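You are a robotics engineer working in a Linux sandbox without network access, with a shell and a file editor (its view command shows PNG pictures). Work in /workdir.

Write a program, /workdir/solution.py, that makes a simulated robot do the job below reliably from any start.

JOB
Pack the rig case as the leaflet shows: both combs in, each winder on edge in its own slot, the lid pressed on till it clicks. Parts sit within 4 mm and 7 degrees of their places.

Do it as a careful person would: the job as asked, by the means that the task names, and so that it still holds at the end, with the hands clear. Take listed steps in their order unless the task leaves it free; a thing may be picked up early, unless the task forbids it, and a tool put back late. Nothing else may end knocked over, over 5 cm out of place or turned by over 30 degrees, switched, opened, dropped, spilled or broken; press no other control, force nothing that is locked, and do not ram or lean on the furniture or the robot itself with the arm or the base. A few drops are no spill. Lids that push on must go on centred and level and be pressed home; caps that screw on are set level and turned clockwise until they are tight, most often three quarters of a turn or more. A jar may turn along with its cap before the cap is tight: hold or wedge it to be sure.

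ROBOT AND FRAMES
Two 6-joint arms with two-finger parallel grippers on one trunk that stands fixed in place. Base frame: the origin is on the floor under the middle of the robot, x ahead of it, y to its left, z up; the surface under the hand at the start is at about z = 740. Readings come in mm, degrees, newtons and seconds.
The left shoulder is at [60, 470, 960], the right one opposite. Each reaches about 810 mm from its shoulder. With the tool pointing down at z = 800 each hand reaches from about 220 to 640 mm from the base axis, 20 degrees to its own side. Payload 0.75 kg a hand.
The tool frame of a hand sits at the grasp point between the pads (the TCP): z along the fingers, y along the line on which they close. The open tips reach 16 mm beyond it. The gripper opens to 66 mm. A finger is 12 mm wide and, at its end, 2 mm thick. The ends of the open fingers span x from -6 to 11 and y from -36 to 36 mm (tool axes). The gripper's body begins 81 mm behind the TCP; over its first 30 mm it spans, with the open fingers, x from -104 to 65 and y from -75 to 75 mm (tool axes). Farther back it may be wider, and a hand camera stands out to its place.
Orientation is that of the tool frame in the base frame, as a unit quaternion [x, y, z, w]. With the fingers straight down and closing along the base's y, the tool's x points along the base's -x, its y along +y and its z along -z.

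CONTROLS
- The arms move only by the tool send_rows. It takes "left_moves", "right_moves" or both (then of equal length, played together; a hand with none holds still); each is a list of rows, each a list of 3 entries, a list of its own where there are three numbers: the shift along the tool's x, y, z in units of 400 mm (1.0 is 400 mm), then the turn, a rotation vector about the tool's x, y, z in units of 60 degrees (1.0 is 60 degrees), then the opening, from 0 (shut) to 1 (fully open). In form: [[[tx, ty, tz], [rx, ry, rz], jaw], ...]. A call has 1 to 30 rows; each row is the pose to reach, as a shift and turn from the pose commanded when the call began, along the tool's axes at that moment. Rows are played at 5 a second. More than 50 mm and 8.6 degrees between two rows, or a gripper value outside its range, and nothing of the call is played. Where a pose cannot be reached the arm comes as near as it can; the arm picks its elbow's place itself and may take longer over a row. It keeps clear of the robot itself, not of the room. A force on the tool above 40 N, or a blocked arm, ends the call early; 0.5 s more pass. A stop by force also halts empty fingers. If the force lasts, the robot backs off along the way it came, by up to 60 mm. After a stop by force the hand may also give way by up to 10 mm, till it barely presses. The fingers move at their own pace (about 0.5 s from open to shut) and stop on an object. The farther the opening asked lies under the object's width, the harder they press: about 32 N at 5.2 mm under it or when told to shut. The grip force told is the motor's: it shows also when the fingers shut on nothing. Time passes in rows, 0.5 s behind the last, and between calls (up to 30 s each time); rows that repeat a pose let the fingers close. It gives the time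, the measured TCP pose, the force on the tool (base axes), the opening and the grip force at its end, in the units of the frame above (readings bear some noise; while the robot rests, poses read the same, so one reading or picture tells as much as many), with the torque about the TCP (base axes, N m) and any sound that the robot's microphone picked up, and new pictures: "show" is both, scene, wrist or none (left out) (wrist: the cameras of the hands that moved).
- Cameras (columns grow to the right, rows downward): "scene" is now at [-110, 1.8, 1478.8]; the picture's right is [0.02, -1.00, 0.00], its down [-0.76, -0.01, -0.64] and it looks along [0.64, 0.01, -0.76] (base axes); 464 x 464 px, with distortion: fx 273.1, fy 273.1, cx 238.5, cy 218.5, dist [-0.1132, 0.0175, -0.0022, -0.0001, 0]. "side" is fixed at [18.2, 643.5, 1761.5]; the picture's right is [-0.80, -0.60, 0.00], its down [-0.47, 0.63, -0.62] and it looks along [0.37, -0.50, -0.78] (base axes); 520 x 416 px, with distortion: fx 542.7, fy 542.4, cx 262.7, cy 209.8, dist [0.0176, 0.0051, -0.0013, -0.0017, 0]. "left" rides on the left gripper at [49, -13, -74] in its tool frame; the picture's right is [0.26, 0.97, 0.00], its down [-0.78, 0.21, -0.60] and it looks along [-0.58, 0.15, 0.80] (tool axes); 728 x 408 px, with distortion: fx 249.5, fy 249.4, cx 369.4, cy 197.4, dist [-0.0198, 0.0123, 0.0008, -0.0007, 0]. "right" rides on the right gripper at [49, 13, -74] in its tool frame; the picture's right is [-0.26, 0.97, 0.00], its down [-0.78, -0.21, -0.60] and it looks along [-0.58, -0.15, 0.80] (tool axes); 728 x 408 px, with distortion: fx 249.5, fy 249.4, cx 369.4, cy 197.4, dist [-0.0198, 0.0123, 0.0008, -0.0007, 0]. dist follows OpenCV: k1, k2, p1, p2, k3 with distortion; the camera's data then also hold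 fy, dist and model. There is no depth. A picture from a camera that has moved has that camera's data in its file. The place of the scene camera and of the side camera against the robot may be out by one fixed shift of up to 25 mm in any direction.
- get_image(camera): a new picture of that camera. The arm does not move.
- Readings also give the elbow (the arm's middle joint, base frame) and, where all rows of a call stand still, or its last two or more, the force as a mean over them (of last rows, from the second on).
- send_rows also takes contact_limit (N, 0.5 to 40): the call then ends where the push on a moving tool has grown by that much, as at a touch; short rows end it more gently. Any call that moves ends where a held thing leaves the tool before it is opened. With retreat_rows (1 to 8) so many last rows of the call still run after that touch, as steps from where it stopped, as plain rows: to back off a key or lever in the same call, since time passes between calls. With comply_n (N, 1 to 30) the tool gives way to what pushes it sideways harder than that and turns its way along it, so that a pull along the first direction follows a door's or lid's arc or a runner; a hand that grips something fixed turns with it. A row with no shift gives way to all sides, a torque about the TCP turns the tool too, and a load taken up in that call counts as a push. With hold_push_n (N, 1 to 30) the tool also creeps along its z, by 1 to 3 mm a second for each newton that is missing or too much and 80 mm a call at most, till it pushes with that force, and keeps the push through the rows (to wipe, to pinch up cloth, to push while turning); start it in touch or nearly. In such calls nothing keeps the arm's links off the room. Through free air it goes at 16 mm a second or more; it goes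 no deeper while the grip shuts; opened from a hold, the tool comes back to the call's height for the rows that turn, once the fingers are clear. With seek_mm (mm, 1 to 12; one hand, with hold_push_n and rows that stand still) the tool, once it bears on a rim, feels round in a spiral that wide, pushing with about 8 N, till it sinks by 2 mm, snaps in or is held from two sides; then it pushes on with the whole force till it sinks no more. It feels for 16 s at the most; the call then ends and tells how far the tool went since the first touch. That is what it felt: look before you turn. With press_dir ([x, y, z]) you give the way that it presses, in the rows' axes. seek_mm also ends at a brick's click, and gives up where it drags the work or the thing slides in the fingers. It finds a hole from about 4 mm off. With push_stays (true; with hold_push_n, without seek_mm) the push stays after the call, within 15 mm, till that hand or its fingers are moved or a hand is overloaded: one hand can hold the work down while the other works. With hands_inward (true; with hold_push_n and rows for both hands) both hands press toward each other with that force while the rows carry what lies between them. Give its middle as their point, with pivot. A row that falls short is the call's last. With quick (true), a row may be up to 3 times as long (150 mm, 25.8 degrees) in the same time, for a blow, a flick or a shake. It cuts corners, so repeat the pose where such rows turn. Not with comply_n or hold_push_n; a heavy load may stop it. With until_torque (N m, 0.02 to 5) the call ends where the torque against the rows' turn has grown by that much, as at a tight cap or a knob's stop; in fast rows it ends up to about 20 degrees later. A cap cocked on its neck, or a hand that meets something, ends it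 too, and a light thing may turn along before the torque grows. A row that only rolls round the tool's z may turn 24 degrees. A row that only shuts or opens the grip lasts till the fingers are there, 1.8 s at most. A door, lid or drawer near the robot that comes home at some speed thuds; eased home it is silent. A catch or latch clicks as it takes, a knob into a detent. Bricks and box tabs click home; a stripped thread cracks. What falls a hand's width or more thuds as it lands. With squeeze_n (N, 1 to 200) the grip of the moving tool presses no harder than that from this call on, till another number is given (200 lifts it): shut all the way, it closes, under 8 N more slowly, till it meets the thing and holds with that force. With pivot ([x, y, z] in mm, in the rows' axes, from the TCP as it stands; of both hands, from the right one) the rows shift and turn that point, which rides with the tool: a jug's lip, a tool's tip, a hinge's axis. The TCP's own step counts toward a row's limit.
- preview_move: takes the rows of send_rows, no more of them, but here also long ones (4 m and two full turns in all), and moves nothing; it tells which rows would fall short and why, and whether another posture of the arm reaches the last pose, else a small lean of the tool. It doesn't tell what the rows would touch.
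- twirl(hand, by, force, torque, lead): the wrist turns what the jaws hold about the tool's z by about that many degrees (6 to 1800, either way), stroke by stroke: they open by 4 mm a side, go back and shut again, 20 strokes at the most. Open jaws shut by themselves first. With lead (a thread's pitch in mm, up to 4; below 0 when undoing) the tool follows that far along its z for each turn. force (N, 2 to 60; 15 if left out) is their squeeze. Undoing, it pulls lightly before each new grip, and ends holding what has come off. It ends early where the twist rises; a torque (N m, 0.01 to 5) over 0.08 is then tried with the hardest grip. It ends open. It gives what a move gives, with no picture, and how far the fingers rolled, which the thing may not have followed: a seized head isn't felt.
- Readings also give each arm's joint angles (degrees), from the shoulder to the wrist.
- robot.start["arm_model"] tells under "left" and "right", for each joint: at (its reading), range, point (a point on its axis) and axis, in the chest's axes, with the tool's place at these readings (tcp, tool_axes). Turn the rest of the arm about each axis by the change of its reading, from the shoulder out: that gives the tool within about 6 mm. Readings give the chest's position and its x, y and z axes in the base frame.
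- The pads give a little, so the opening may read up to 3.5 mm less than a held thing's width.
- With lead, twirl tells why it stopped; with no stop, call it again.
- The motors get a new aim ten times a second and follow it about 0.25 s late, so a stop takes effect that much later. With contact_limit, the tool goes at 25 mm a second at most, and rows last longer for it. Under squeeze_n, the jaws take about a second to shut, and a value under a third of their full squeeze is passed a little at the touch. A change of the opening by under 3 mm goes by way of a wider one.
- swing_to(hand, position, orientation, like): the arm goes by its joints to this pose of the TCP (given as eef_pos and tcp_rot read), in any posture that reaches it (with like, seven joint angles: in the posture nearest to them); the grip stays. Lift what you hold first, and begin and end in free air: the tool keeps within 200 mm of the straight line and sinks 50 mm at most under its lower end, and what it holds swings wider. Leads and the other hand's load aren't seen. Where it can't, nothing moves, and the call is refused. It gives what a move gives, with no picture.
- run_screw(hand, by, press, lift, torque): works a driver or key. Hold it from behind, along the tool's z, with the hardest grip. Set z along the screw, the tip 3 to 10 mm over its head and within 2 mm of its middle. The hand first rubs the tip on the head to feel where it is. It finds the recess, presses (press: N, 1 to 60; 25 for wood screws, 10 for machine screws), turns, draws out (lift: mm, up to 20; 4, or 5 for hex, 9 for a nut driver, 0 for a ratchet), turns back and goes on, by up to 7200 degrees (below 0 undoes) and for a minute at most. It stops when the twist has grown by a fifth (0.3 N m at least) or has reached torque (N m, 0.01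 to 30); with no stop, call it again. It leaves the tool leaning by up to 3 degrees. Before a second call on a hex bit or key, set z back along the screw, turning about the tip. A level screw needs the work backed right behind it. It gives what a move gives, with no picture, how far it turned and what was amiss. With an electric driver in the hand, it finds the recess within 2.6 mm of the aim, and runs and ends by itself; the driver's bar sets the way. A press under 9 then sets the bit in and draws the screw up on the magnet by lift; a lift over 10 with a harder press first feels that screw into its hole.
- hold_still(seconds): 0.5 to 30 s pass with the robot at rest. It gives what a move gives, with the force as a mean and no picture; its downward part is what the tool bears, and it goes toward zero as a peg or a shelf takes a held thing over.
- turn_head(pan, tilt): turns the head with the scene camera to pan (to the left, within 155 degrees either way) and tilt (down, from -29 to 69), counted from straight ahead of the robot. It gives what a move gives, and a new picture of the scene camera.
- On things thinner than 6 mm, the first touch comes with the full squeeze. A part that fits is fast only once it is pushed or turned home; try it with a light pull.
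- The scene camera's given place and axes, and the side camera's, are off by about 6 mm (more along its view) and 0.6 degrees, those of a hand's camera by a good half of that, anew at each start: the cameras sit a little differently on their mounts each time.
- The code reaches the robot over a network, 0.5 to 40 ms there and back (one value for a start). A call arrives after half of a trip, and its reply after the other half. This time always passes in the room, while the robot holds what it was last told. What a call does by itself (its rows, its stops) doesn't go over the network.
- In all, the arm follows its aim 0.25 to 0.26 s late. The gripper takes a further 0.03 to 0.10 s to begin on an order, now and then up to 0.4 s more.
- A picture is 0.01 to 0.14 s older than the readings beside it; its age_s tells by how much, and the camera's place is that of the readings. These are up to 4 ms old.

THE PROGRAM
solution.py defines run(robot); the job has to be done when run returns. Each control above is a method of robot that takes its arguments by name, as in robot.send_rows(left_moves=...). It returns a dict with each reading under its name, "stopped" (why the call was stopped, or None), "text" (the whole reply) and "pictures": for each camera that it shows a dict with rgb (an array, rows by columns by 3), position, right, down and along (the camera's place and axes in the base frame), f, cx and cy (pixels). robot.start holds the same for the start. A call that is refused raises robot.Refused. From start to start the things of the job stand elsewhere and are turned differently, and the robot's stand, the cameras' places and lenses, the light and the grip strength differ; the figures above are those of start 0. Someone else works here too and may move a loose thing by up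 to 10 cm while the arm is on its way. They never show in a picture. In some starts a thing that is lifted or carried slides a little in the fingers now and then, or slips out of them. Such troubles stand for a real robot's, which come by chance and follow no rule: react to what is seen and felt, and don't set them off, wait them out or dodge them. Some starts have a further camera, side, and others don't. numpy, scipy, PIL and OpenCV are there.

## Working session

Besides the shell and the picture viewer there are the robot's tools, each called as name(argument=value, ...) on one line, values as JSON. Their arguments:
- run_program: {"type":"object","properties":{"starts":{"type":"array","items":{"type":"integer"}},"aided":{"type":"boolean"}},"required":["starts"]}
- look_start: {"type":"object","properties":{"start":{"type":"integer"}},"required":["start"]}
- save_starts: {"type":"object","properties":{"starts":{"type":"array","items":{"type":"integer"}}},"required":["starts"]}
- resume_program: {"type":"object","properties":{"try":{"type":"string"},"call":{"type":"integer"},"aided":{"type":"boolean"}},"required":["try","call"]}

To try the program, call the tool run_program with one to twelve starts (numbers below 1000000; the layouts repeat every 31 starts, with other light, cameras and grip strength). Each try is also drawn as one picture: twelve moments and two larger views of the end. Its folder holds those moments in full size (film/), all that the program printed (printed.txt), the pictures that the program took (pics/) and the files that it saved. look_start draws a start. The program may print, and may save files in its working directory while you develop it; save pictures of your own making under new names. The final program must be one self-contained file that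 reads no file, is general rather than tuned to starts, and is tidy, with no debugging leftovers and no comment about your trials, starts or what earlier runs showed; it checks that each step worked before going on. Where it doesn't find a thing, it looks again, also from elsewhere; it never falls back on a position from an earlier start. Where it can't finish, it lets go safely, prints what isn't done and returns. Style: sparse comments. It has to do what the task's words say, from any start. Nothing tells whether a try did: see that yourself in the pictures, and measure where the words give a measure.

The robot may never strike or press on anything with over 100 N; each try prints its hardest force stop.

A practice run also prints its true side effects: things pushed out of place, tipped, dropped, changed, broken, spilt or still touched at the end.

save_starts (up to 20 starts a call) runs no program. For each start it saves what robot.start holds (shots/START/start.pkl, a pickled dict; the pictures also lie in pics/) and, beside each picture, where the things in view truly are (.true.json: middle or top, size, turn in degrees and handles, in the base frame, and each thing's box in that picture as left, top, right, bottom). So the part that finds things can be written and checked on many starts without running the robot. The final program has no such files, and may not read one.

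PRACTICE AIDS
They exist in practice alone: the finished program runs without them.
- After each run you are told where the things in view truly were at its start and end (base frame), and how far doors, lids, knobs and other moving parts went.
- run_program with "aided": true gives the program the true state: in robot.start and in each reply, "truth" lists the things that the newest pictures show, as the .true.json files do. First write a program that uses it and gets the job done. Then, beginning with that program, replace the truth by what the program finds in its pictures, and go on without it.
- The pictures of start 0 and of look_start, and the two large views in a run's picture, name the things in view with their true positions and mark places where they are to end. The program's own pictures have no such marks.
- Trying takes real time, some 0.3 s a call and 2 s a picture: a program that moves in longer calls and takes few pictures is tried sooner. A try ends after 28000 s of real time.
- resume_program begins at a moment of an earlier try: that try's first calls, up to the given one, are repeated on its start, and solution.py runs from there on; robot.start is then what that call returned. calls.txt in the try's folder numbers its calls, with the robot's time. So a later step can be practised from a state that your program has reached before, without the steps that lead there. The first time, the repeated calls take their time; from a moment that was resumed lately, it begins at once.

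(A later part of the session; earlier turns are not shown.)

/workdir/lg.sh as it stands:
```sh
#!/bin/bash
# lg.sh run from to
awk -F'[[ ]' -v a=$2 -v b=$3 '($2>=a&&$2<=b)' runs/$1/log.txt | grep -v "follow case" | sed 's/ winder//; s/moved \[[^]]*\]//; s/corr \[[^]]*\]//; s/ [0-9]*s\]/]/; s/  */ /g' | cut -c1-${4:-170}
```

run_program(starts=[37225,40325,31025,37210,40310,31010,37204,37200,37227,37202,37203,37226])

```text
start 37225: the program ran to its end; ended at 794 s after 550 calls; force stops 0; side effects: none; picture: runs/041_start37225/film.png
truly, at the start (base frame, mm): slotted comb middle [414.0, 101.0, 760.0], turned 0.0 degrees; long red winder middle [524.0, 307.0, 767.0], turned -90.0 degrees; long yellow winder middle [570.0, 307.0, 767.0], turned -90.0 degrees; long blue winder middle [347.0, 318.0, 755.0], turned -89.0 degrees; long orange winder middle [616.0, 307.0, 767.0], turned -90.0 degrees; long green winder middle [406.0, 291.0, 767.0], turned 103.0 degrees; slotted comb middle [355.0, -23.0, 755.0], turned -175.0 degrees; short blue winder middle [679.0, 104.0, 767.0], turned -111.0 degrees; short green winder middle [678.0, 303.0, 767.0], turned -74.0 degrees; short orange winder middle [512.0, 185.0, 767.0], turned -90.0 degrees; short red winder middle [466.0, 185.0, 767.0], turned -90.0 degrees; short yellow winder middle [558.0, 185.0, 767.0], turned -90.0 degrees; case lid middle [508.0, -284.0, 777.0], turned 50.0 degrees; case kit board middle [532.0, -5.0, 750.0], turned -90.0 degrees; rig case middle [557.0, -5.0, 764.0], turned -90.0 degrees; red boot sock middle [577.0, 481.0, 743.0], its own corners (two of the hem, then the upper outer ends) [[758.0, 437.0, 746.0], [583.0, 565.0, 741.0], [383.0, 466.0,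 742.0], [420.0, 400.0, 746.0]], the middle of its top edge [605.0, 469.0, 742.0], 100% lying open
truly, at the end (base frame, mm): slotted comb middle [558.0, 41.0, 764.0], turned 90.0 degrees; long red winder middle [505.0, 41.0, 774.0], turned -90.0 degrees; long yellow winder middle [532.0, 40.0, 774.0], turned -89.0 degrees; long blue winder middle [558.0, 41.0, 774.0], turned 90.0 degrees; long orange winder middle [584.0, 40.0, 774.0], turned -90.0 degrees; long green winder middle [610.0, 40.0, 774.0], turned 89.0 degrees; slotted comb middle [557.0, -73.0, 764.0], turned -90.0 degrees; short blue winder middle [505.0, -72.0, 774.0], turned -90.0 degrees; short green winder middle [531.0, -71.0, 774.0], turned -90.0 degrees; short orange winder middle [557.0, -73.0, 774.0], turned -90.0 degrees; short red winder middle [583.0, -73.0, 774.0], turned -90.0 degrees; short yellow winder middle [609.0, -74.0, 774.0], turned -90.0 degrees; case lid middle [557.0, -5.0, 795.0], turned 90.0 degrees; red boot sock middle [577.0, 481.0, 743.0], its own corners (two of the hem, then the upper outer ends) [[758.0, 437.0, 746.0], [583.0, 565.0, 741.0], [383.0, 466.0, 742.0], [420.0, 400.0, 746.0]], the middle of its top edge [605.0, 469.0, 742.0], 100% lying open; red boot sock middle [577.0, 544.0, 745.0], its own corners (two of the hem, then the upper outer ends) [[758.0, 500.0, 748.0], [584.0, 628.0, 743.0], [384.0, 528.0, 743.0], [420.0, 465.0, 752.0]], the middle of its top edge [605.0, 533.0, 746.0], 100% lying open
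The case is packed and its lid has clicked.

start 40325: the program ran to its end; ended at 822 s after 573 calls; force stops 0; side effects: none; picture: runs/041_start40325/film.png
truly, at the start (base frame, mm): slotted comb middle [414.0, 101.0, 760.0], turned 0.0 degrees; long red winder middle [524.0, 307.0, 767.0], turned -90.0 degrees; long yellow winder middle [570.0, 307.0, 767.0], turned -90.0 degrees; long blue winder middle [347.0, 318.0, 755.0], turned -89.0 degrees; long orange winder middle [616.0, 307.0, 767.0], turned -90.0 degrees; long green winder middle [406.0, 291.0, 767.0], turned 103.0 degrees; slotted comb middle [355.0, -23.0, 755.0], turned -175.0 degrees; short blue winder middle [679.0, 104.0, 767.0], turned -111.0 degrees; short green winder middle [678.0, 303.0, 767.0], turned -74.0 degrees; short orange winder middle [512.0, 185.0, 767.0], turned -90.0 degrees; short red winder middle [466.0, 185.0, 767.0], turned -90.0 degrees; short yellow winder middle [558.0, 185.0, 767.0], turned -90.0 degrees; case lid middle [508.0, -284.0, 777.0], turned 50.0 degrees; case kit board middle [532.0, -5.0, 750.0], turned -90.0 degrees; rig case middle [557.0, -5.0, 764.0], turned -90.0 degrees
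truly, at the end (base frame, mm): slotted comb middle [558.0, 41.0, 764.0], turned 90.0 degrees; long red winder middle [506.0, 41.0, 774.0], turned -90.0 degrees; long yellow winder middle [532.0, 40.0, 774.0], turned -89.0 degrees; long blue winder middle [558.0, 42.0, 774.0], turned -89.0 degrees; long orange winder middle [584.0, 41.0, 774.0], turned -90.0 degrees; long green winder middle [610.0, 40.0, 774.0], turned 91.0 degrees; slotted comb middle [558.0, -73.0, 764.0], turned -90.0 degrees; short blue winder middle [506.0, -74.0, 774.0], turned -90.0 degrees; short green winder middle [532.0, -72.0, 774.0], turned -90.0 degrees; short orange winder middle [558.0, -72.0, 774.0], turned -90.0 degrees; short red winder middle [584.0, -73.0, 774.0], turned -90.0 degrees; short yellow winder middle [610.0, -71.0, 774.0], turned -90.0 degrees; case lid middle [558.0, -4.0, 796.0], turned 90.0 degrees; red boot sock middle [577.0, 481.0, 743.0], its own corners (two of the hem, then the upper outer ends) [[758.0, 438.0, 746.0], [583.0, 565.0, 741.0], [382.0, 466.0, 742.0], [420.0, 400.0, 746.0]], the middle of its top edge [605.0, 470.0, 742.0], 100% lying open; red boot sock middle [577.0, 544.0, 745.0], its own corners (two of the hem, then the upper outer ends) [[757.0, 501.0, 748.0], [583.0, 628.0, 743.0], [384.0, 528.0, 743.0], [420.0, 465.0, 752.0]], the middle of its top edge [605.0, 534.0, 746.0], 100% lying open
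The case is packed and its lid has clicked.

start 31025: the program ran to its end; ended at 783 s after 543 calls; force stops 0; side effects: none; picture: runs/041_start31025/film.png
truly, at the start (base frame, mm): slotted comb middle [414.0, 101.0, 760.0], turned 0.0 degrees; long red winder middle [524.0, 307.0, 767.0], turned -90.0 degrees; long yellow winder middle [570.0, 307.0, 767.0], turned -90.0 degrees; long blue winder middle [347.0, 318.0, 755.0], turned -89.0 degrees; long orange winder middle [616.0, 307.0, 767.0], turned -90.0 degrees; long green winder middle [406.0, 291.0, 767.0], turned 103.0 degrees; slotted comb middle [355.0, -23.0, 755.0], turned -175.0 degrees; short blue winder middle [679.0, 104.0, 767.0], turned -111.0 degrees; short green winder middle [678.0, 303.0, 767.0], turned -74.0 degrees; short orange winder middle [512.0, 185.0, 767.0], turned -90.0 degrees; short red winder middle [466.0, 185.0, 767.0], turned -90.0 degrees; short yellow winder middle [558.0, 185.0, 767.0], turned -90.0 degrees; case lid middle [508.0, -284.0, 777.0], turned 50.0 degrees; case kit board middle [532.0, -5.0, 750.0], turned -90.0 degrees; rig case middle [557.0, -5.0, 764.0], turned -90.0 degrees; red boot sock middle [577.0, 481.0, 743.0], its own corners (two of the hem, then the upper outer ends) [[758.0, 437.0, 746.0], [583.0, 565.0, 741.0], [383.0, 466.0, 742.0], [420.0, 400.0, 746.0]], the middle of its top edge [605.0, 469.0, 742.0], 100% lying open
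truly, at the end (base frame, mm): slotted comb middle [557.0, 41.0, 764.0], turned 90.0 degrees; long red winder middle [505.0, 40.0, 774.0], turned 90.0 degrees; long yellow winder middle [531.0, 41.0, 774.0], turned -90.0 degrees; long blue winder middle [557.0, 40.0, 774.0], turned -90.0 degrees; long orange winder middle [583.0, 40.0, 774.0], turned -92.0 degrees; long green winder middle [609.0, 40.0, 774.0], turned 90.0 degrees; slotted comb middle [557.0, -73.0, 764.0], turned -90.0 degrees; short blue winder middle [504.0, -73.0, 774.0], turned -90.0 degrees; short green winder middle [531.0, -72.0, 774.0], turned -90.0 degrees; short orange winder middle [557.0, -73.0, 774.0], turned -91.0 degrees; short red winder middle [582.0, -72.0, 774.0], turned -90.0 degrees; short yellow winder middle [609.0, -73.0, 774.0], turned -90.0 degrees; case lid middle [558.0, -4.0, 796.0], turned 90.0 degrees; red boot sock middle [577.0, 481.0, 743.0], its own corners (two of the hem, then the upper outer ends) [[758.0, 437.0, 746.0], [583.0, 565.0, 741.0], [383.0, 466.0, 742.0], [420.0, 400.0, 746.0]], the middle of its top edge [605.0, 469.0, 742.0], 100% lying open; red boot sock middle [577.0, 544.0, 745.0], its own corners (two of the hem, then the upper outer ends) [[758.0, 500.0, 748.0], [584.0, 628.0, 743.0], [384.0, 528.0, 743.0], [420.0, 465.0, 752.0]], the middle of its top edge [605.0, 533.0, 746.0], 100% lying open
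The case is packed and its lid has clicked.

start 37210: the program ran to its end; ended at 784 s after 546 calls; force stops 0; side effects: none; picture: runs/041_start37210/film.png
truly, at the start (base frame, mm): slotted comb middle [428.0, 57.0, 760.0], turned -167.0 degrees; long red winder middle [524.0, 307.0, 767.0], turned -90.0 degrees; long yellow winder middle [570.0, 307.0, 767.0], turned -90.0 degrees; long blue winder middle [386.0, 323.0, 767.0], turned 86.0 degrees; long orange winder middle [701.0, 172.0, 755.0], turned -89.0 degrees; long green winder middle [478.0, 307.0, 767.0], turned -90.0 degrees; slotted comb middle [349.0, 34.0, 748.0], turned -176.0 degrees; short blue winder middle [724.0, 294.0, 755.0], turned 99.0 degrees; short green winder middle [650.0, 185.0, 767.0], turned -90.0 degrees; short orange winder middle [512.0, 185.0, 767.0], turned -90.0 degrees; short red winder middle [387.0, 218.0, 767.0], turned -15.0 degrees; short yellow winder middle [558.0, 185.0, 767.0], turned -90.0 degrees; case lid middle [567.0, -338.0, 777.0], turned 24.0 degrees; case kit board middle [532.0, -5.0, 750.0], turned -90.0 degrees; rig case middle [557.0, -5.0, 764.0], turned -90.0 degrees
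truly, at the end (base frame, mm): slotted comb middle [557.0, 41.0, 764.0], turned -90.0 degrees; long red winder middle [505.0, 41.0, 774.0], turned -89.0 degrees; long yellow winder middle [531.0, 40.0, 774.0], turned -89.0 degrees; long blue winder middle [557.0, 40.0, 774.0], turned 90.0 degrees; long orange winder middle [583.0, 40.0, 774.0], turned -90.0 degrees; long green winder middle [609.0, 39.0, 774.0], turned -90.0 degrees; slotted comb middle [557.0, -73.0, 764.0], turned 90.0 degrees; short blue winder middle [504.0, -73.0, 774.0], turned 89.0 degrees; short green winder middle [530.0, -74.0, 774.0], turned -91.0 degrees; short orange winder middle [557.0, -73.0, 774.0], turned -90.0 degrees; short red winder middle [583.0, -73.0, 774.0], turned 90.0 degrees; short yellow winder middle [609.0, -73.0, 774.0], turned -90.0 degrees; case lid middle [557.0, -4.0, 796.0], turned 90.0 degrees; red boot sock middle [577.0, 481.0, 743.0], its own corners (two of the hem, then the upper outer ends) [[758.0, 437.0, 746.0], [583.0, 565.0, 741.0], [383.0, 466.0, 742.0], [420.0, 400.0, 746.0]], the middle of its top edge [605.0, 469.0, 742.0], 100% lying open; red boot sock middle [577.0, 544.0, 745.0], its own corners (two of the hem, then the upper outer ends) [[758.0, 500.0, 748.0], [584.0, 628.0, 743.0], [384.0, 528.0, 743.0], [420.0, 465.0, 752.0]], the middle of its top edge [605.0, 533.0, 746.0], 100% lying open
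lid: out of reach
The case is packed and its lid has clicked.

start 40310: the program ran to its end; ended at 837 s after 573 calls; force stops 0; side effects: none; picture: runs/041_start40310/film.png
truly, at the start (base frame, mm): slotted comb middle [428.0, 57.0, 760.0], turned -167.0 degrees; long red winder middle [524.0, 307.0, 767.0], turned -90.0 degrees; long yellow winder middle [570.0, 307.0, 767.0], turned -90.0 degrees; long blue winder middle [386.0, 323.0, 767.0], turned 86.0 degrees; long orange winder middle [701.0, 172.0, 755.0], turned -89.0 degrees; long green winder middle [478.0, 307.0, 767.0], turned -90.0 degrees; slotted comb middle [349.0, 34.0, 748.0], turned -176.0 degrees; short blue winder middle [724.0, 294.0, 755.0], turned 99.0 degrees; short green winder middle [650.0, 185.0, 767.0], turned -90.0 degrees; short orange winder middle [512.0, 185.0, 767.0], turned -90.0 degrees; short red winder middle [387.0, 218.0, 767.0], turned -15.0 degrees; short yellow winder middle [558.0, 185.0, 767.0], turned -90.0 degrees; case lid middle [567.0, -338.0, 777.0], turned 24.0 degrees; case kit board middle [532.0, -5.0, 750.0], turned -90.0 degrees; rig case middle [557.0, -5.0, 764.0], turned -90.0 degrees; red boot sock middle [577.0, 544.0, 745.0], its own corners (two of the hem, then the upper outer ends) [[757.0, 501.0, 748.0], [583.0, 628.0, 743.0], [384.0, 528.0, 743.0], [420.0, 465.0, 752.0]], the middle of its top edge [605.0, 534.0, 746.0], 100% lying open
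truly, at the end (base frame, mm): slotted comb middle [558.0, 41.0, 764.0], turned -90.0 degrees; long red winder middle [506.0, 40.0, 774.0], turned -89.0 degrees; long yellow winder middle [532.0, 40.0, 774.0], turned -90.0 degrees; long blue winder middle [558.0, 40.0, 774.0], turned 90.0 degrees; long orange winder middle [584.0, 40.0, 774.0], turned -90.0 degrees; long green winder middle [610.0, 40.0, 774.0], turned -90.0 degrees; slotted comb middle [558.0, -73.0, 764.0], turned 90.0 degrees; short blue winder middle [506.0, -72.0, 774.0], turned -90.0 degrees; short green winder middle [532.0, -73.0, 774.0], turned -90.0 degrees; short orange winder middle [558.0, -73.0, 774.0], turned -90.0 degrees; short red winder middle [584.0, -73.0, 774.0], turned 91.0 degrees; short yellow winder middle [610.0, -71.0, 774.0], turned -89.0 degrees; case lid middle [558.0, -4.0, 796.0], turned 90.0 degrees; red boot sock middle [577.0, 481.0, 743.0], its own corners (two of the hem, then the upper outer ends) [[758.0, 438.0, 746.0], [583.0, 565.0, 741.0], [382.0, 466.0, 742.0], [420.0, 400.0, 746.0]], the middle of its top edge [605.0, 470.0, 742.0], 100% lying open; red boot sock middle [577.0, 544.0, 745.0], its own corners (two of the hem, then the upper outer ends) [[757.0, 501.0, 748.0], [583.0, 628.0, 743.0], [384.0, 528.0, 743.0], [420.0, 465.0, 752.0]], the middle of its top edge [605.0, 534.0, 746.0], 100% lying open
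The case is packed and its lid has clicked.

start 31010: the program ran to its end; ended at 859 s after 597 calls; force stops 0; side effects: none; picture: runs/041_start31010/film.png
truly, at the start (base frame, mm): slotted comb middle [428.0, 57.0, 760.0], turned -167.0 degrees; long red winder middle [524.0, 307.0, 767.0], turned -90.0 degrees; long yellow winder middle [570.0, 307.0, 767.0], turned -90.0 degrees; long blue winder middle [386.0, 323.0, 767.0], turned 86.0 degrees; long orange winder middle [701.0, 172.0, 755.0], turned -89.0 degrees; long green winder middle [478.0, 307.0, 767.0], turned -90.0 degrees; slotted comb middle [349.0, 34.0, 748.0], turned -176.0 degrees; short blue winder middle [724.0, 294.0, 755.0], turned 99.0 degrees; short green winder middle [650.0, 185.0, 767.0], turned -90.0 degrees; short orange winder middle [512.0, 185.0, 767.0], turned -90.0 degrees; short red winder middle [387.0, 218.0, 767.0], turned -15.0 degrees; short yellow winder middle [558.0, 185.0, 767.0], turned -90.0 degrees; case lid middle [567.0, -338.0, 777.0], turned 24.0 degrees; case kit board middle [532.0, -5.0, 750.0], turned -90.0 degrees; rig case middle [557.0, -5.0, 764.0], turned -90.0 degrees; red boot sock middle [577.0, 481.0, 743.0], its own corners (two of the hem, then the upper outer ends) [[758.0, 437.0, 746.0], [583.0, 565.0, 741.0], [383.0, 466.0, 742.0], [420.0, 400.0, 746.0]], the middle of its top edge [605.0, 469.0, 742.0], 100% lying open
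truly, at the end (base frame, mm): slotted comb middle [557.0, 41.0, 764.0], turned -90.0 degrees; long red winder middle [505.0, 42.0, 774.0], turned -90.0 degrees; long yellow winder middle [531.0, 41.0, 774.0], turned -90.0 degrees; long blue winder middle [557.0, 41.0, 774.0], turned 90.0 degrees; long orange winder middle [583.0, 40.0, 774.0], turned -90.0 degrees; long green winder middle [609.0, 39.0, 774.0], turned -90.0 degrees; slotted comb middle [557.0, -74.0, 764.0], turned 90.0 degrees; short blue winder middle [506.0, -74.0, 774.0], turned -90.0 degrees; short green winder middle [531.0, -73.0, 774.0], turned -90.0 degrees; short orange winder middle [558.0, -73.0, 774.0], turned -90.0 degrees; short red winder middle [584.0, -73.0, 774.0], turned 90.0 degrees; short yellow winder middle [609.0, -73.0, 774.0], turned -89.0 degrees; case lid middle [558.0, -4.0, 796.0], turned 90.0 degrees; red boot sock middle [577.0, 481.0, 743.0], its own corners (two of the hem, then the upper outer ends) [[758.0, 437.0, 746.0], [583.0, 565.0, 741.0], [383.0, 466.0, 742.0], [420.0, 400.0, 746.0]], the middle of its top edge [605.0, 469.0, 742.0], 100% lying open; red boot sock middle [577.0, 544.0, 745.0], its own corners (two of the hem, then the upper outer ends) [[758.0, 500.0, 748.0], [584.0, 628.0, 743.0], [384.0, 528.0, 743.0], [420.0, 465.0, 752.0]], the middle of its top edge [605.0, 533.0, 746.0], 100% lying open
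The case is packed and its lid has clicked.

start 37204: the program ran to its end; ended at 866 s after 575 calls; force stops 0; side effects: none; picture: runs/041_start37204/film.png
truly, at the start (base frame, mm): slotted comb middle [414.0, 101.0, 760.0], turned 0.0 degrees; long red winder middle [524.0, 307.0, 767.0], turned -90.0 degrees; long yellow winder middle [570.0, 307.0, 767.0], turned -90.0 degrees; long blue winder middle [432.0, 307.0, 767.0], turned -90.0 degrees; long orange winder middle [719.0, 286.0, 763.0], turned -162.0 degrees; long green winder middle [384.0, 305.0, 767.0], turned -113.0 degrees; slotted comb middle [414.0, -71.0, 760.0], turned 0.0 degrees; short blue winder middle [687.0, 108.0, 767.0], turned -85.0 degrees; short green winder middle [344.0, 87.0, 745.0], turned 110.0 degrees; short orange winder middle [512.0, 185.0, 767.0], turned -90.0 degrees; short red winder middle [344.0, -140.0, 745.0], turned -70.0 degrees; short yellow winder middle [558.0, 185.0, 767.0], turned -90.0 degrees; case lid middle [502.0, -327.0, 777.0], turned -161.0 degrees; case kit board middle [532.0, -5.0, 750.0], turned -90.0 degrees; rig case middle [557.0, -5.0, 764.0], turned -90.0 degrees; red boot sock middle [577.0, 481.0, 743.0], its own corners (two of the hem, then the upper outer ends) [[758.0, 438.0, 746.0], [583.0, 565.0, 741.0], [382.0, 466.0, 742.0], [420.0, 400.0, 746.0]], the middle of its top edge [605.0, 470.0, 742.0], 100% lying open
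truly, at the end (base frame, mm): slotted comb middle [557.0, 41.0, 764.0], turned 90.0 degrees; long red winder middle [505.0, 41.0, 774.0], turned -89.0 degrees; long yellow winder middle [531.0, 41.0, 774.0], turned -89.0 degrees; long blue winder middle [557.0, 41.0, 774.0], turned -90.0 degrees; long orange winder middle [583.0, 41.0, 774.0], turned 90.0 degrees; long green winder middle [609.0, 41.0, 774.0], turned 90.0 degrees; slotted comb middle [558.0, -73.0, 764.0], turned -90.0 degrees; short blue winder middle [506.0, -73.0, 774.0], turned -90.0 degrees; short green winder middle [531.0, -74.0, 774.0], turned 90.0 degrees; short orange winder middle [558.0, -73.0, 774.0], turned -89.0 degrees; short red winder middle [584.0, -73.0, 774.0], turned 90.0 degrees; short yellow winder middle [610.0, -73.0, 774.0], turned -89.0 degrees; case lid middle [558.0, -4.0, 796.0], turned -90.0 degrees; red boot sock middle [577.0, 481.0, 743.0], its own corners (two of the hem, then the upper outer ends) [[758.0, 438.0, 746.0], [583.0, 565.0, 741.0], [382.0, 466.0, 742.0], [420.0, 400.0, 746.0]], the middle of its top edge [605.0, 470.0, 742.0], 100% lying open; red boot sock middle [577.0, 544.0, 745.0], its own corners (two of the hem, then the upper outer ends) [[757.0, 501.0, 748.0], [583.0, 628.0, 743.0], [384.0, 528.0, 743.0], [420.0, 465.0, 752.0]], the middle of its top edge [605.0, 534.0, 746.0], 100% lying open
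The case is packed and its lid has clicked.

start 37200: the program ran to its end; ended at 855 s after 575 calls; force stops 0; side effects: none; picture: runs/041_start37200/film.png
truly, at the start (base frame, mm): slotted comb middle [388.0, 126.0, 760.0], turned -19.0 degrees; long red winder middle [524.0, 307.0, 767.0], turned -90.0 degrees; long yellow winder middle [570.0, 307.0, 767.0], turned -90.0 degrees; long blue winder middle [409.0, 284.0, 767.0], turned -81.0 degrees; long orange winder middle [347.0, 313.0, 745.0], turned 99.0 degrees; long green winder middle [478.0, 307.0, 767.0], turned -90.0 degrees; slotted comb middle [414.0, -71.0, 760.0], turned 0.0 degrees; short blue winder middle [678.0, 351.0, 767.0], turned 39.0 degrees; short green winder middle [662.0, 265.0, 767.0], turned -107.0 degrees; short orange winder middle [512.0, 185.0, 767.0], turned -90.0 degrees; short red winder middle [357.0, 2.0, 755.0], turned 92.0 degrees; short yellow winder middle [558.0, 185.0, 767.0], turned -90.0 degrees; case lid middle [539.0, -291.0, 777.0], turned -169.0 degrees; case kit board middle [532.0, -5.0, 750.0], turned -90.0 degrees; rig case middle [557.0, -5.0, 764.0], turned -90.0 degrees
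truly, at the end (base frame, mm): slotted comb middle [557.0, 41.0, 764.0], turned -90.0 degrees; long red winder middle [506.0, 40.0, 774.0], turned -90.0 degrees; long yellow winder middle [532.0, 42.0, 774.0], turned -90.0 degrees; long blue winder middle [557.0, 40.0, 774.0], turned 90.0 degrees; long orange winder middle [583.0, 41.0, 774.0], turned 90.0 degrees; long green winder middle [609.0, 42.0, 774.0], turned -90.0 degrees; slotted comb middle [557.0, -73.0, 764.0], turned -90.0 degrees; short blue winder middle [505.0, -73.0, 774.0], turned -90.0 degrees; short green winder middle [531.0, -73.0, 774.0], turned -90.0 degrees; short orange winder middle [557.0, -72.0, 774.0], turned -91.0 degrees; short red winder middle [583.0, -73.0, 774.0], turned 90.0 degrees; short yellow winder middle [609.0, -72.0, 774.0], turned -90.0 degrees; case lid middle [558.0, -4.0, 796.0], turned -90.0 degrees; red boot sock middle [577.0, 481.0, 743.0], its own corners (two of the hem, then the upper outer ends) [[758.0, 438.0, 746.0], [583.0, 565.0, 741.0], [382.0, 466.0, 742.0], [420.0, 400.0, 746.0]], the middle of its top edge [605.0, 470.0, 742.0], 100% lying open; red boot sock middle [577.0, 544.0, 745.0], its own corners (two of the hem, then the upper outer ends) [[757.0, 501.0, 748.0], [583.0, 628.0, 743.0], [384.0, 528.0, 743.0], [420.0, 465.0, 752.0]], the middle of its top edge [605.0, 534.0, 746.0], 100% lying open
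The case is packed and its lid has clicked.

start 37227: the program ran to its end; ended at 987 s after 634 calls; force stops 0; side effects: none; picture: runs/041_start37227/film.png
truly, at the start (base frame, mm): slotted comb middle [414.0, 101.0, 760.0], turned 0.0 degrees; long red winder middle [524.0, 307.0, 767.0], turned -90.0 degrees; long yellow winder middle [641.0, 356.0, 767.0], turned -176.0 degrees; long blue winder middle [432.0, 307.0, 767.0], turned -90.0 degrees; long orange winder middle [344.0, 264.0, 745.0], turned -83.0 degrees; long green winder middle [478.0, 307.0, 767.0], turned -90.0 degrees; slotted comb middle [400.0, -43.0, 760.0], turned -120.0 degrees; short blue winder middle [689.0, 90.0, 767.0], turned 74.0 degrees; short green winder middle [673.0, 255.0, 767.0], turned 113.0 degrees; short orange winder middle [512.0, 185.0, 767.0], turned -90.0 degrees; short red winder middle [354.0, 66.0, 745.0], turned 89.0 degrees; short yellow winder middle [581.0, 147.0, 767.0], turned -1.0 degrees; case lid middle [529.0, -334.0, 777.0], turned -55.0 degrees; case kit board middle [532.0, -5.0, 750.0], turned -90.0 degrees; rig case middle [557.0, -5.0, 764.0], turned -90.0 degrees
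truly, at the end (base frame, mm): slotted comb middle [558.0, 41.0, 764.0], turned 90.0 degrees; long red winder middle [507.0, 40.0, 774.0], turned -90.0 degrees; long yellow winder middle [533.0, 41.0, 774.0], turned 90.0 degrees; long blue winder middle [558.0, 41.0, 774.0], turned -91.0 degrees; long orange winder middle [584.0, 41.0, 774.0], turned 91.0 degrees; long green winder middle [610.0, 40.0, 774.0], turned -89.0 degrees; slotted comb middle [558.0, -73.0, 764.0], turned 90.0 degrees; short blue winder middle [506.0, -73.0, 774.0], turned 90.0 degrees; short green winder middle [532.0, -74.0, 774.0], turned 90.0 degrees; short orange winder middle [558.0, -72.0, 774.0], turned -91.0 degrees; short red winder middle [584.0, -73.0, 774.0], turned 89.0 degrees; short yellow winder middle [610.0, -71.0, 774.0], turned -90.0 degrees; case lid middle [558.0, -4.0, 795.0], turned -90.0 degrees; red boot sock middle [577.0, 481.0, 743.0], its own corners (two of the hem, then the upper outer ends) [[758.0, 437.0, 746.0], [583.0, 565.0, 741.0], [383.0, 466.0, 742.0], [420.0, 400.0, 746.0]], the middle of its top edge [605.0, 469.0, 742.0], 100% lying open; red boot sock middle [577.0, 544.0, 745.0], its own corners (two of the hem, then the upper outer ends) [[758.0, 500.0, 748.0], [584.0, 628.0, 743.0], [384.0, 528.0, 743.0], [420.0, 465.0, 752.0]], the middle of its top edge [605.0, 533.0, 746.0], 100% lying open
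lid: slipped out of the fingers
The case is packed and its lid has clicked.

start 37202: the program ran to its end; ended at 1063 s after 634 calls; force stops 1, the hardest at 40 N; side effects: none; picture: runs/041_start37202/film.png
truly, at the start (base frame, mm): slotted comb middle [311.0, -110.0, 755.0], turned -178.0 degrees; long red winder middle [474.0, 157.0, 767.0], turned -90.0 degrees; long yellow winder middle [520.0, 157.0, 767.0], turned -90.0 degrees; long blue winder middle [344.0, 156.0, 767.0], turned 121.0 degrees; long orange winder middle [652.0, 57.0, 755.0], turned -90.0 degrees; long green winder middle [428.0, 157.0, 767.0], turned -90.0 degrees; slotted comb middle [630.0, -126.0, 760.0], turned 6.0 degrees; short blue winder middle [670.0, 196.0, 751.0], turned -116.0 degrees; short green winder middle [600.0, 35.0, 767.0], turned -90.0 degrees; short orange winder middle [375.0, -170.0, 767.0], turned 103.0 degrees; short red winder middle [375.0, 57.0, 767.0], turned 17.0 degrees; short yellow winder middle [508.0, 35.0, 767.0], turned -90.0 degrees; case lid middle [480.0, -444.0, 777.0], turned -21.0 degrees; case kit board middle [482.0, -155.0, 750.0], turned -90.0 degrees; rig case middle [507.0, -155.0, 764.0], turned -90.0 degrees; red boot sock middle [527.0, 331.0, 743.0], its own corners (two of the hem, then the upper outer ends) [[708.0, 287.0, 746.0], [533.0, 415.0, 741.0], [333.0, 316.0, 742.0], [370.0, 250.0, 746.0]], the middle of its top edge [555.0, 319.0, 742.0], 100% lying open
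truly, at the end (base frame, mm): slotted comb middle [507.0, -109.0, 764.0], turned -90.0 degrees; long red winder middle [455.0, -109.0, 774.0], turned -90.0 degrees; long yellow winder middle [481.0, -109.0, 774.0], turned -91.0 degrees; long blue winder middle [507.0, -108.0, 774.0], turned 89.0 degrees; long orange winder middle [533.0, -109.0, 774.0], turned -90.0 degrees; long green winder middle [559.0, -110.0, 774.0], turned -91.0 degrees; slotted comb middle [507.0, -223.0, 764.0], turned -90.0 degrees; short blue winder middle [455.0, -224.0, 774.0], turned -90.0 degrees; short green winder middle [480.0, -224.0, 774.0], turned 90.0 degrees; short orange winder middle [507.0, -223.0, 774.0], turned 90.0 degrees; short red winder middle [533.0, -223.0, 774.0], turned -90.0 degrees; short yellow winder middle [558.0, -223.0, 774.0], turned -90.0 degrees; case lid middle [508.0, -154.0, 796.0], turned -90.0 degrees; red boot sock middle [527.0, 394.0, 745.0], its own corners (two of the hem, then the upper outer ends) [[708.0, 350.0, 748.0], [534.0, 478.0, 743.0], [334.0, 378.0, 743.0], [370.0, 315.0, 752.0]], the middle of its top edge [555.0, 383.0, 746.0], 100% lying open; red boot sock middle [527.0, 331.0, 743.0], its own corners (two of the hem, then the upper outer ends) [[708.0, 287.0, 746.0], [533.0, 415.0, 741.0], [333.0, 316.0, 742.0], [370.0, 250.0, 746.0]], the middle of its top edge [555.0, 319.0, 742.0], 100% lying open
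long green winder: stopped in row 5 (right hand): the force on the tool passed its limit at 40 N (the readings are from after the stop); the commanded pose is now the measured one
short blue winder: does not lie still
short blue winder: does not lie still
short blue winder: does not lie still
short blue winder: the fingers missed it
The case is packed and its lid has clicked.

start 37203: the program ran to its end; ended at 811 s after 532 calls; force stops 1, the hardest at 40 N; side effects: none; picture: runs/041_start37203/film.png
truly, at the start (base frame, mm): slotted comb middle [334.0, 163.0, 760.0], turned 15.0 degrees; long red winder middle [474.0, 357.0, 767.0], turned -90.0 degrees; long yellow winder middle [520.0, 357.0, 767.0], turned -90.0 degrees; long blue winder middle [342.0, 369.0, 767.0], turned 33.0 degrees; long orange winder middle [653.0, 355.0, 765.0], turned -159.0 degrees; long green winder middle [428.0, 357.0, 767.0], turned -90.0 degrees; slotted comb middle [364.0, -21.0, 760.0], turned 0.0 degrees; short blue winder middle [325.0, 279.0, 767.0], turned 160.0 degrees; short green winder middle [667.0, 106.0, 745.0], turned -97.0 degrees; short orange winder middle [462.0, 235.0, 767.0], turned -90.0 degrees; short red winder middle [391.0, 148.0, 767.0], turned -91.0 degrees; short yellow winder middle [300.0, 8.0, 745.0], turned -100.0 degrees; case lid middle [439.0, -249.0, 777.0], turned -36.0 degrees; rig case middle [507.0, 45.0, 764.0], turned -90.0 degrees; case kit board middle [482.0, 45.0, 750.0], turned -90.0 degrees; red boot sock middle [527.0, 531.0, 743.0], its own corners (two of the hem, then the upper outer ends) [[708.0, 488.0, 746.0], [533.0, 615.0, 741.0], [332.0, 516.0, 742.0], [370.0, 450.0, 746.0]], the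 middle of its top edge [555.0, 520.0, 742.0], 100% lying open
truly, at the end (base frame, mm): slotted comb middle [507.0, 90.0, 764.0], turned -90.0 degrees; long red winder middle [456.0, 91.0, 774.0], turned -90.0 degrees; long yellow winder middle [482.0, 90.0, 774.0], turned -90.0 degrees; long blue winder middle [508.0, 89.0, 774.0], turned 90.0 degrees; long orange winder middle [533.0, 89.0, 774.0], turned 90.0 degrees; long green winder middle [559.0, 89.0, 774.0], turned -90.0 degrees; slotted comb middle [506.0, -25.0, 764.0], turned -90.0 degrees; short blue winder middle [454.0, -25.0, 774.0], turned -89.0 degrees; short green winder middle [481.0, -24.0, 774.0], turned -90.0 degrees; short orange winder middle [507.0, -25.0, 774.0], turned -89.0 degrees; short red winder middle [533.0, -24.0, 774.0], turned -91.0 degrees; short yellow winder middle [559.0, -24.0, 774.0], turned -91.0 degrees; case lid middle [507.0, 45.0, 796.0], turned 90.0 degrees; red boot sock middle [527.0, 531.0, 743.0], its own corners (two of the hem, then the upper outer ends) [[708.0, 488.0, 746.0], [533.0, 615.0, 741.0], [332.0, 516.0, 742.0], [370.0, 450.0, 746.0]], the middle of its top edge [555.0, 520.0, 742.0], 100% lying open; red boot sock middle [527.0, 594.0, 745.0], its own corners (two of the hem, then the upper outer ends) [[707.0, 551.0, 748.0], [533.0, 678.0, 743.0], [334.0, 578.0, 743.0], [370.0, 515.0, 752.0]], the middle of its top edge [555.0, 584.0, 746.0], 100% lying open
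short green winder: stopped in row 15 (right hand): the force on the tool passed its limit at 40 N (the readings are from after the stop); the commanded pose is now the measured one
The case is packed and its lid has clicked.

start 37226: the program ran to its end; ended at 841 s after 558 calls; force stops 0; side effects: none; picture: runs/041_start37226/film.png
truly, at the start (base frame, mm): slotted comb middle [364.0, -49.0, 760.0], turned 0.0 degrees; long red winder middle [474.0, 157.0, 767.0], turned -90.0 degrees; long yellow winder middle [520.0, 157.0, 767.0], turned -90.0 degrees; long blue winder middle [326.0, 138.0, 767.0], turned 78.0 degrees; long orange winder middle [566.0, 157.0, 767.0], turned -90.0 degrees; long green winder middle [405.0, 159.0, 767.0], turned 80.0 degrees; slotted comb middle [359.0, -365.0, 760.0], turned -129.0 degrees; short blue winder middle [664.0, -182.0, 745.0], turned 86.0 degrees; short green winder middle [630.0, 28.0, 767.0], turned -96.0 degrees; short orange winder middle [462.0, 35.0, 767.0], turned -90.0 degrees; short red winder middle [300.0, -60.0, 755.0], turned 92.0 degrees; short yellow winder middle [649.0, 150.0, 766.0], turned 175.0 degrees; case lid middle [562.0, -425.0, 777.0], turned 79.0 degrees; case kit board middle [482.0, -155.0, 750.0], turned -90.0 degrees; rig case middle [507.0, -155.0, 764.0], turned -90.0 degrees; red boot sock middle [527.0, 331.0, 743.0], its own corners (two of the hem, then the upper outer ends) [[708.0, 287.0, 746.0], [533.0, 415.0, 741.0], [333.0, 316.0, 742.0], [370.0, 250.0, 746.0]], the middle of its top edge [555.0, 319.0, 742.0], 100% lying open
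truly, at the end (base frame, mm): slotted comb middle [508.0, -110.0, 764.0], turned -90.0 degrees; long red winder middle [456.0, -110.0, 774.0], turned -90.0 degrees; long yellow winder middle [482.0, -109.0, 774.0], turned -91.0 degrees; long blue winder middle [507.0, -108.0, 774.0], turned 90.0 degrees; long orange winder middle [533.0, -110.0, 774.0], turned -90.0 degrees; long green winder middle [559.0, -109.0, 774.0], turned 90.0 degrees; slotted comb middle [507.0, -224.0, 764.0], turned -90.0 degrees; short blue winder middle [455.0, -224.0, 774.0], turned 90.0 degrees; short green winder middle [480.0, -224.0, 774.0], turned -90.0 degrees; short orange winder middle [507.0, -224.0, 774.0], turned 90.0 degrees; short red winder middle [533.0, -224.0, 774.0], turned -91.0 degrees; short yellow winder middle [559.0, -224.0, 774.0], turned 90.0 degrees; case lid middle [508.0, -155.0, 796.0], turned -90.0 degrees; red boot sock middle [527.0, 394.0, 745.0], its own corners (two of the hem, then the upper outer ends) [[708.0, 350.0, 748.0], [534.0, 478.0, 743.0], [334.0, 378.0, 743.0], [370.0, 315.0, 752.0]], the middle of its top edge [555.0, 383.0, 746.0], 100% lying open; red boot sock middle [527.0, 331.0, 743.0], its own corners (two of the hem, then the upper outer ends) [[708.0, 287.0, 746.0], [533.0, 415.0, 741.0], [333.0, 316.0, 742.0], [370.0, 250.0, 746.0]], the middle of its top edge [555.0, 319.0, 742.0], 100% lying open
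The case is packed and its lid has clicked.
```

```bash
cd /workdir; cp -r src src_041; grep -H -E "revised|cramped|SAY|STOPPED|REFUSED|thud" runs/041_*/log.txt | grep -v "is packed" | sed 's/runs.041_start//; s/.log.txt//' | cut -c1-150
```

```text
31010:[451 645s]  cramped 0.6 41.0
37202:[110 189s] STOPPED stopped in row 5 (right hand): the force on the tool passed its limit at 40 N (the readings are from after the stop); the com
37202:[110 189s] SAY long green winder: stopped in row 5 (right hand): the force on the tool passed its limit at 40 N (the readings are from after the
37202:[430 656s] SAY short blue winder: does not lie still
37202:[458 740s] SAY short blue winder: does not lie still
37202:[482 794s] SAY short blue winder: does not lie still
37202:[513 862s] SAY short blue winder: the fingers missed it
37203:[407 617s] STOPPED stopped in row 15 (right hand): the force on the tool passed its limit at 40 N (the readings are from after the stop); the co
37203:[407 617s] SAY short green winder: stopped in row 15 (right hand): the force on the tool passed its limit at 40 N (the readings are from after t
37204:[468 708s]  cramped 0.5 39.4
37210:[522 741s] SAY lid: out of reach
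37225:[113 189s]  revised
37227:[532 829s]  revised
37227:[582 908s] SAY lid: slipped out of the fingers
40310:[452 653s]  cramped 0.6 70.2
40325:[112 188s]  revised
```

```bash
cd /workdir && ./lg.sh 041_start37202 98 125; echo; ./lg.sh 041_start37203 392 418; sed -n '108,112p' runs/041_start37202/calls.txt | cut -c1-200; ls runs/041_start37202/pics | sed -n '1,60p' | tr '\n' ' '; cat pic.py pf.py
```

```text
[99] look right n 430 share 0.83 w 65.9
[99] follow comb True 305 0.97 
[99] released off [-0.3 0.4 -0.4 0.5 -0.3 -0.1]
[99] PLAN long green at [-79. 312.2 15.9] right home cost 4.39 face 0 pad [12. 0. 8.] pitch 40.0 skew [5. -0.3 -8. ] goal [52.5 45.7 22. ] lean 0.14
[103] look right n 619 share 0.92 w 65.9
[103] follow long green True 80 0.71 
[104] pickmiss 0 [-0.3 -8.9] jaw 27.3 span 11.3
[105] pickmiss 1 [-0.3 -8.2] jaw 27.3 span 11.3
[107] look right n 426 share 0.93 w 27.8
[107] follow long green True 116 0.72 
[107] pickmiss 2 [-0.3 -5. ] jaw 27.3 span 11.3
[108] pickmiss 3 [0.4 0.5] jaw 27.3 span 11.3
[108] grasp off [0.5 0.3 0.5 0.1 -0. -0.4]
[110] STOPPED stopped in row 5 (right hand): the force on the tool passed its limit at 40 N (the readings are from after the stop); the commanded pose is now the measured
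[110] EXTRA stops so far 1, the hardest at 40 N
[110] EXTRA stopped in row 5 (right hand) the force on the tool passed its limit at 40 N (the readings are from after the stop); the commanded pose is now the measured on
[110] SAY long green: stopped in row 5 (right hand): the force on the tool passed its limit at 40 N (the readings are from after the stop); the commanded pose is now the 
[111] EXTRA stops so far 1, the hardest at 40 N
[111] move right err [0.9 3. 13.8 1.3 -0.7 -0.7] dq*10 [2. -14.1 7.1 -2.6 -9.7 8.1] q [55. 60. 45. 22. 38. 135.]
[112] EXTRA stops so far 1, the hardest at 40 N
[113] EXTRA stops so far 1, the hardest at 40 N
[114] EXTRA stops so far 1, the hardest at 40 N
[114] look right n 357 share 0.89 w 8.9
[115] EXTRA stops so far 1, the hardest at 40 N
[115] aligned off [-0.8 -0.9 12.1 -0.2 0.1 0.3]
[116] EXTRA stops so far 1, the hardest at 40 N
[116] look right n 251 share 0.86 w 8.9
[116] p 0.0 f 4.4 w 0 off [-1.2 -0.9 11.5 -0.2 0.2 0.3]
[117] EXTRA stops so far 1, the hardest at 40 N
[117] p 0.0 f 5.1 w 0 off [-0.2 -1.3 7.5 -0.3 0.2 -0.1]
[118] EXTRA stops so far 1, the hardest at 40 N
[118] p 0.6 f 4.3 w 0 off [-1.3 -0.5 4.6 -0.3 0.1 -0.1]
[119] EXTRA stops so far 1, the hardest at 40 N
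[119] p 0.0 f 4.5 w 0 off [0.6 0.5 0.4 -0.5 0.3 -0.1]
[120] EXTRA stops so far 1, the hardest at 40 N
[121] EXTRA stops so far 1, the hardest at 40 N
[122] EXTRA stops so far 1, the hardest at 40 N
[122] look right n 504 share 0.9 w 65.9
[122] follow long green True 117 1.0 
[122] released off [0. 1.2 0.4 0.2 -0.1 0.6]
[123] EXTRA stops so far 1, the hardest at 40 N
[124] EXTRA stops so far 1, the hardest at 40 N
[124] look right n 450 share 0.8 w 65.9
[124] confirm comb 182 0.88
[125] EXTRA stops so far 1, the hardest at 40 N

[392] grasp off [-0.3 -0.2 -0.1 0.9 0.2 -0. ]
[397] look right n 434 share 0.92 w 8.8
[397] follow short green True 54 0.87 
[397] held [-0. 1. 0.]
[399] look right n 447 share 0.84 w 8.8
[399] follow comb False 0 0.0 
[399] follow short green True 31 0.48 
[400] aligned off [0.1 0.5 29.2 0. -0.2 -0.2]
[401] look right n 404 share 0.71 w 8.8
[401] follow comb False 16 0.8 
[401] follow short green True 41 0.63 
[401] p 0.0 f 0.2 w 0 off [-1. -0.9 28.9 -0.2 -0.1 -0.4]
[402] p 2.4 f 2.3 w 0 off [-0.8 -0.8 27.8 -0.3 -0.1 -0.4]
[403] p 0.1 f 0.6 w 0 off [-0.7 -0.3 22.4 -0.3 0. -0.3]
[404] p 10.2 f 2.8 w 0 off [2.2 2.8 29. 0.4 -0.7 -0.3]
[405] p 0.0 f -0.6 w 0 off [-1.3 -1. 13.7 -0.6 0.3 -0.3]
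[406] p 4.1 f 3.3 w 0 off [-0.1 0.4 14.3 -0.3 -0. -0.3]
[407] STOPPED stopped in row 15 (right hand): the force on the tool passed its limit at 40 N (the readings are from after the stop); the commanded pose is now the measure
[407] EXTRA stops so far 1, the hardest at 40 N
[407] EXTRA stopped in row 15 (right hand) the force on the tool passed its limit at 40 N (the readings are from after the stop); the commanded pose is now the measured o
[407] SAY short green: stopped in row 15 (right hand): the force on the tool passed its limit at 40 N (the readings are from after the stop); the commanded pose is now th
[408] EXTRA stops so far 1, the hardest at 40 N
[409] EXTRA stops so far 1, the hardest at 40 N
[410] EXTRA stops so far 1, the hardest at 40 N
[410] look right n 410 share 0.79 w 8.8
[411] EXTRA stops so far 1, the hardest at 40 N
[411] aligned off [-1.3 0.7 15. 0.3 0.1 0.2]
[412] EXTRA stops so far 1, the hardest at 40 N
[412] look right n 262 share 0.72 w 8.8
[412] p 0.0 f 3.1 w 0 off [-1.1 0.4 14.8 0.2 0.1 0.2]
[413] EXTRA stops so far 1, the hardest at 40 N
[413] p 0.0 f 3.0 w 0 off [-1.3 -0.4 9.9 -0. 0.3 0.1]
[414] EXTRA stops so far 1, the hardest at 40 N
[414] p 0.0 f 3.2 w 0 off [-0.6 -0.3 4.8 0. 0.3 -0.1]
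[415] EXTRA stops so far 1, the hardest at 40 N
[415] p 1.1 f 3.9 w 0 off [0.1 0.3 2.4 0.2 0.2 -0.1]
[416] EXTRA stops so far 1, the hardest at 40 N
[416] p 1.4 f 4.8 w 0 off [0.2 0.2 -0.1 0.2 0.2 -0.2]
[417] EXTRA stops so far 1, the hardest at 40 N
[418] EXTRA stops so far 1, the hardest at 40 N
108 187.0 s send_rows
109 187.9 s send_rows
110 189.4 s send_rows
111 190.9 s send_rows
112 191.8 s swing_to
000_left.json 000_left.png 000_right.json 000_right.png 000_scene.json 000_scene.png 000_side.json 000_side.png 003_scene.json 003_scene.png 006_left.json 006_left.png 008_left.json 008_left.png 011_left.json 011_left.png 013_left.json 013_left.png 016_left.json 016_left.png 020_right.json 020_right.png 022_right.json 022_right.png 025_right.json 025_right.png 027_right.json 027_right.png 030_right.json 030_right.png 032_right.json 032_right.png 036_left.json 036_left.png 039_left.json 039_left.png 042_left.json 042_left.png 046_right.json 046_right.png 051_right.json 051_right.png 056_right.json 056_right.png 060_right.json 060_right.png 062_right.json 062_right.png 082_right.json 082_right.png 088_right.json 088_right.png 092_right.json 092_right.png 098_right.json 098_right.png 103_right.json 103_right.png 106_right.json 106_right.png # pic.py run calls : raw pictures
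import sys
from replay import *
import numpy as np
d=glob.glob('runs/'+sys.argv[1])[0]; L=records(d); nums=sorted({int(os.path.basename(f).split('_')[0]) for f in glob.glob(d+'/pics/*.png')})
M=dict(zip([i for i,(n,k,r) in enumerate(L) if isinstance(r,dict) and r['pictures']],nums)); ims=[]
for n in eval(sys.argv[2]):
    im=cv2.imread(glob.glob('%s/pics/%03d_*.png'%(d,M[n]))[0])
    im=np.ascontiguousarray(im[::-1,::-1]) if im.shape[1]==728 else cv2.resize(im[90:350],(728,408))
    im=(255*(im/255.)**.8).astype(np.uint8); cv2.putText(im,str(n),(5,20),0,.7,(0,255,0),2); ims.append(im)
while len(ims)>1 and len(ims)%2: ims.append(ims[0]*0)
cv2.imwrite('v/a.png',np.vstack([np.hstack(ims[i:i+2]) for i in range(0,len(ims),2)]))
import sys,glob,cv2,numpy as np
d=glob.glob('runs/'+sys.argv[1])[0]; ims=[]
for n in eval(sys.argv[2]):
    im=cv2.imread(glob.glob('%s/pics/%03d_*.png'%(d,n))[0])
    im=np.ascontiguousarray(im[::-1,::-1]) if im.shape[1]==728 else cv2.resize(im[90:350],(728,408))
    cv2.putText(im,str(n),(5,20),0,.7,(0,255,0),2); ims.append(im)
while len(ims)>1 and len(ims)%2: ims.append(ims[0]*0)
cv2.imwrite('v/a.png',np.vstack([np.hstack(ims[i:i+2]) for i in range(0,len(ims),2)]))
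```

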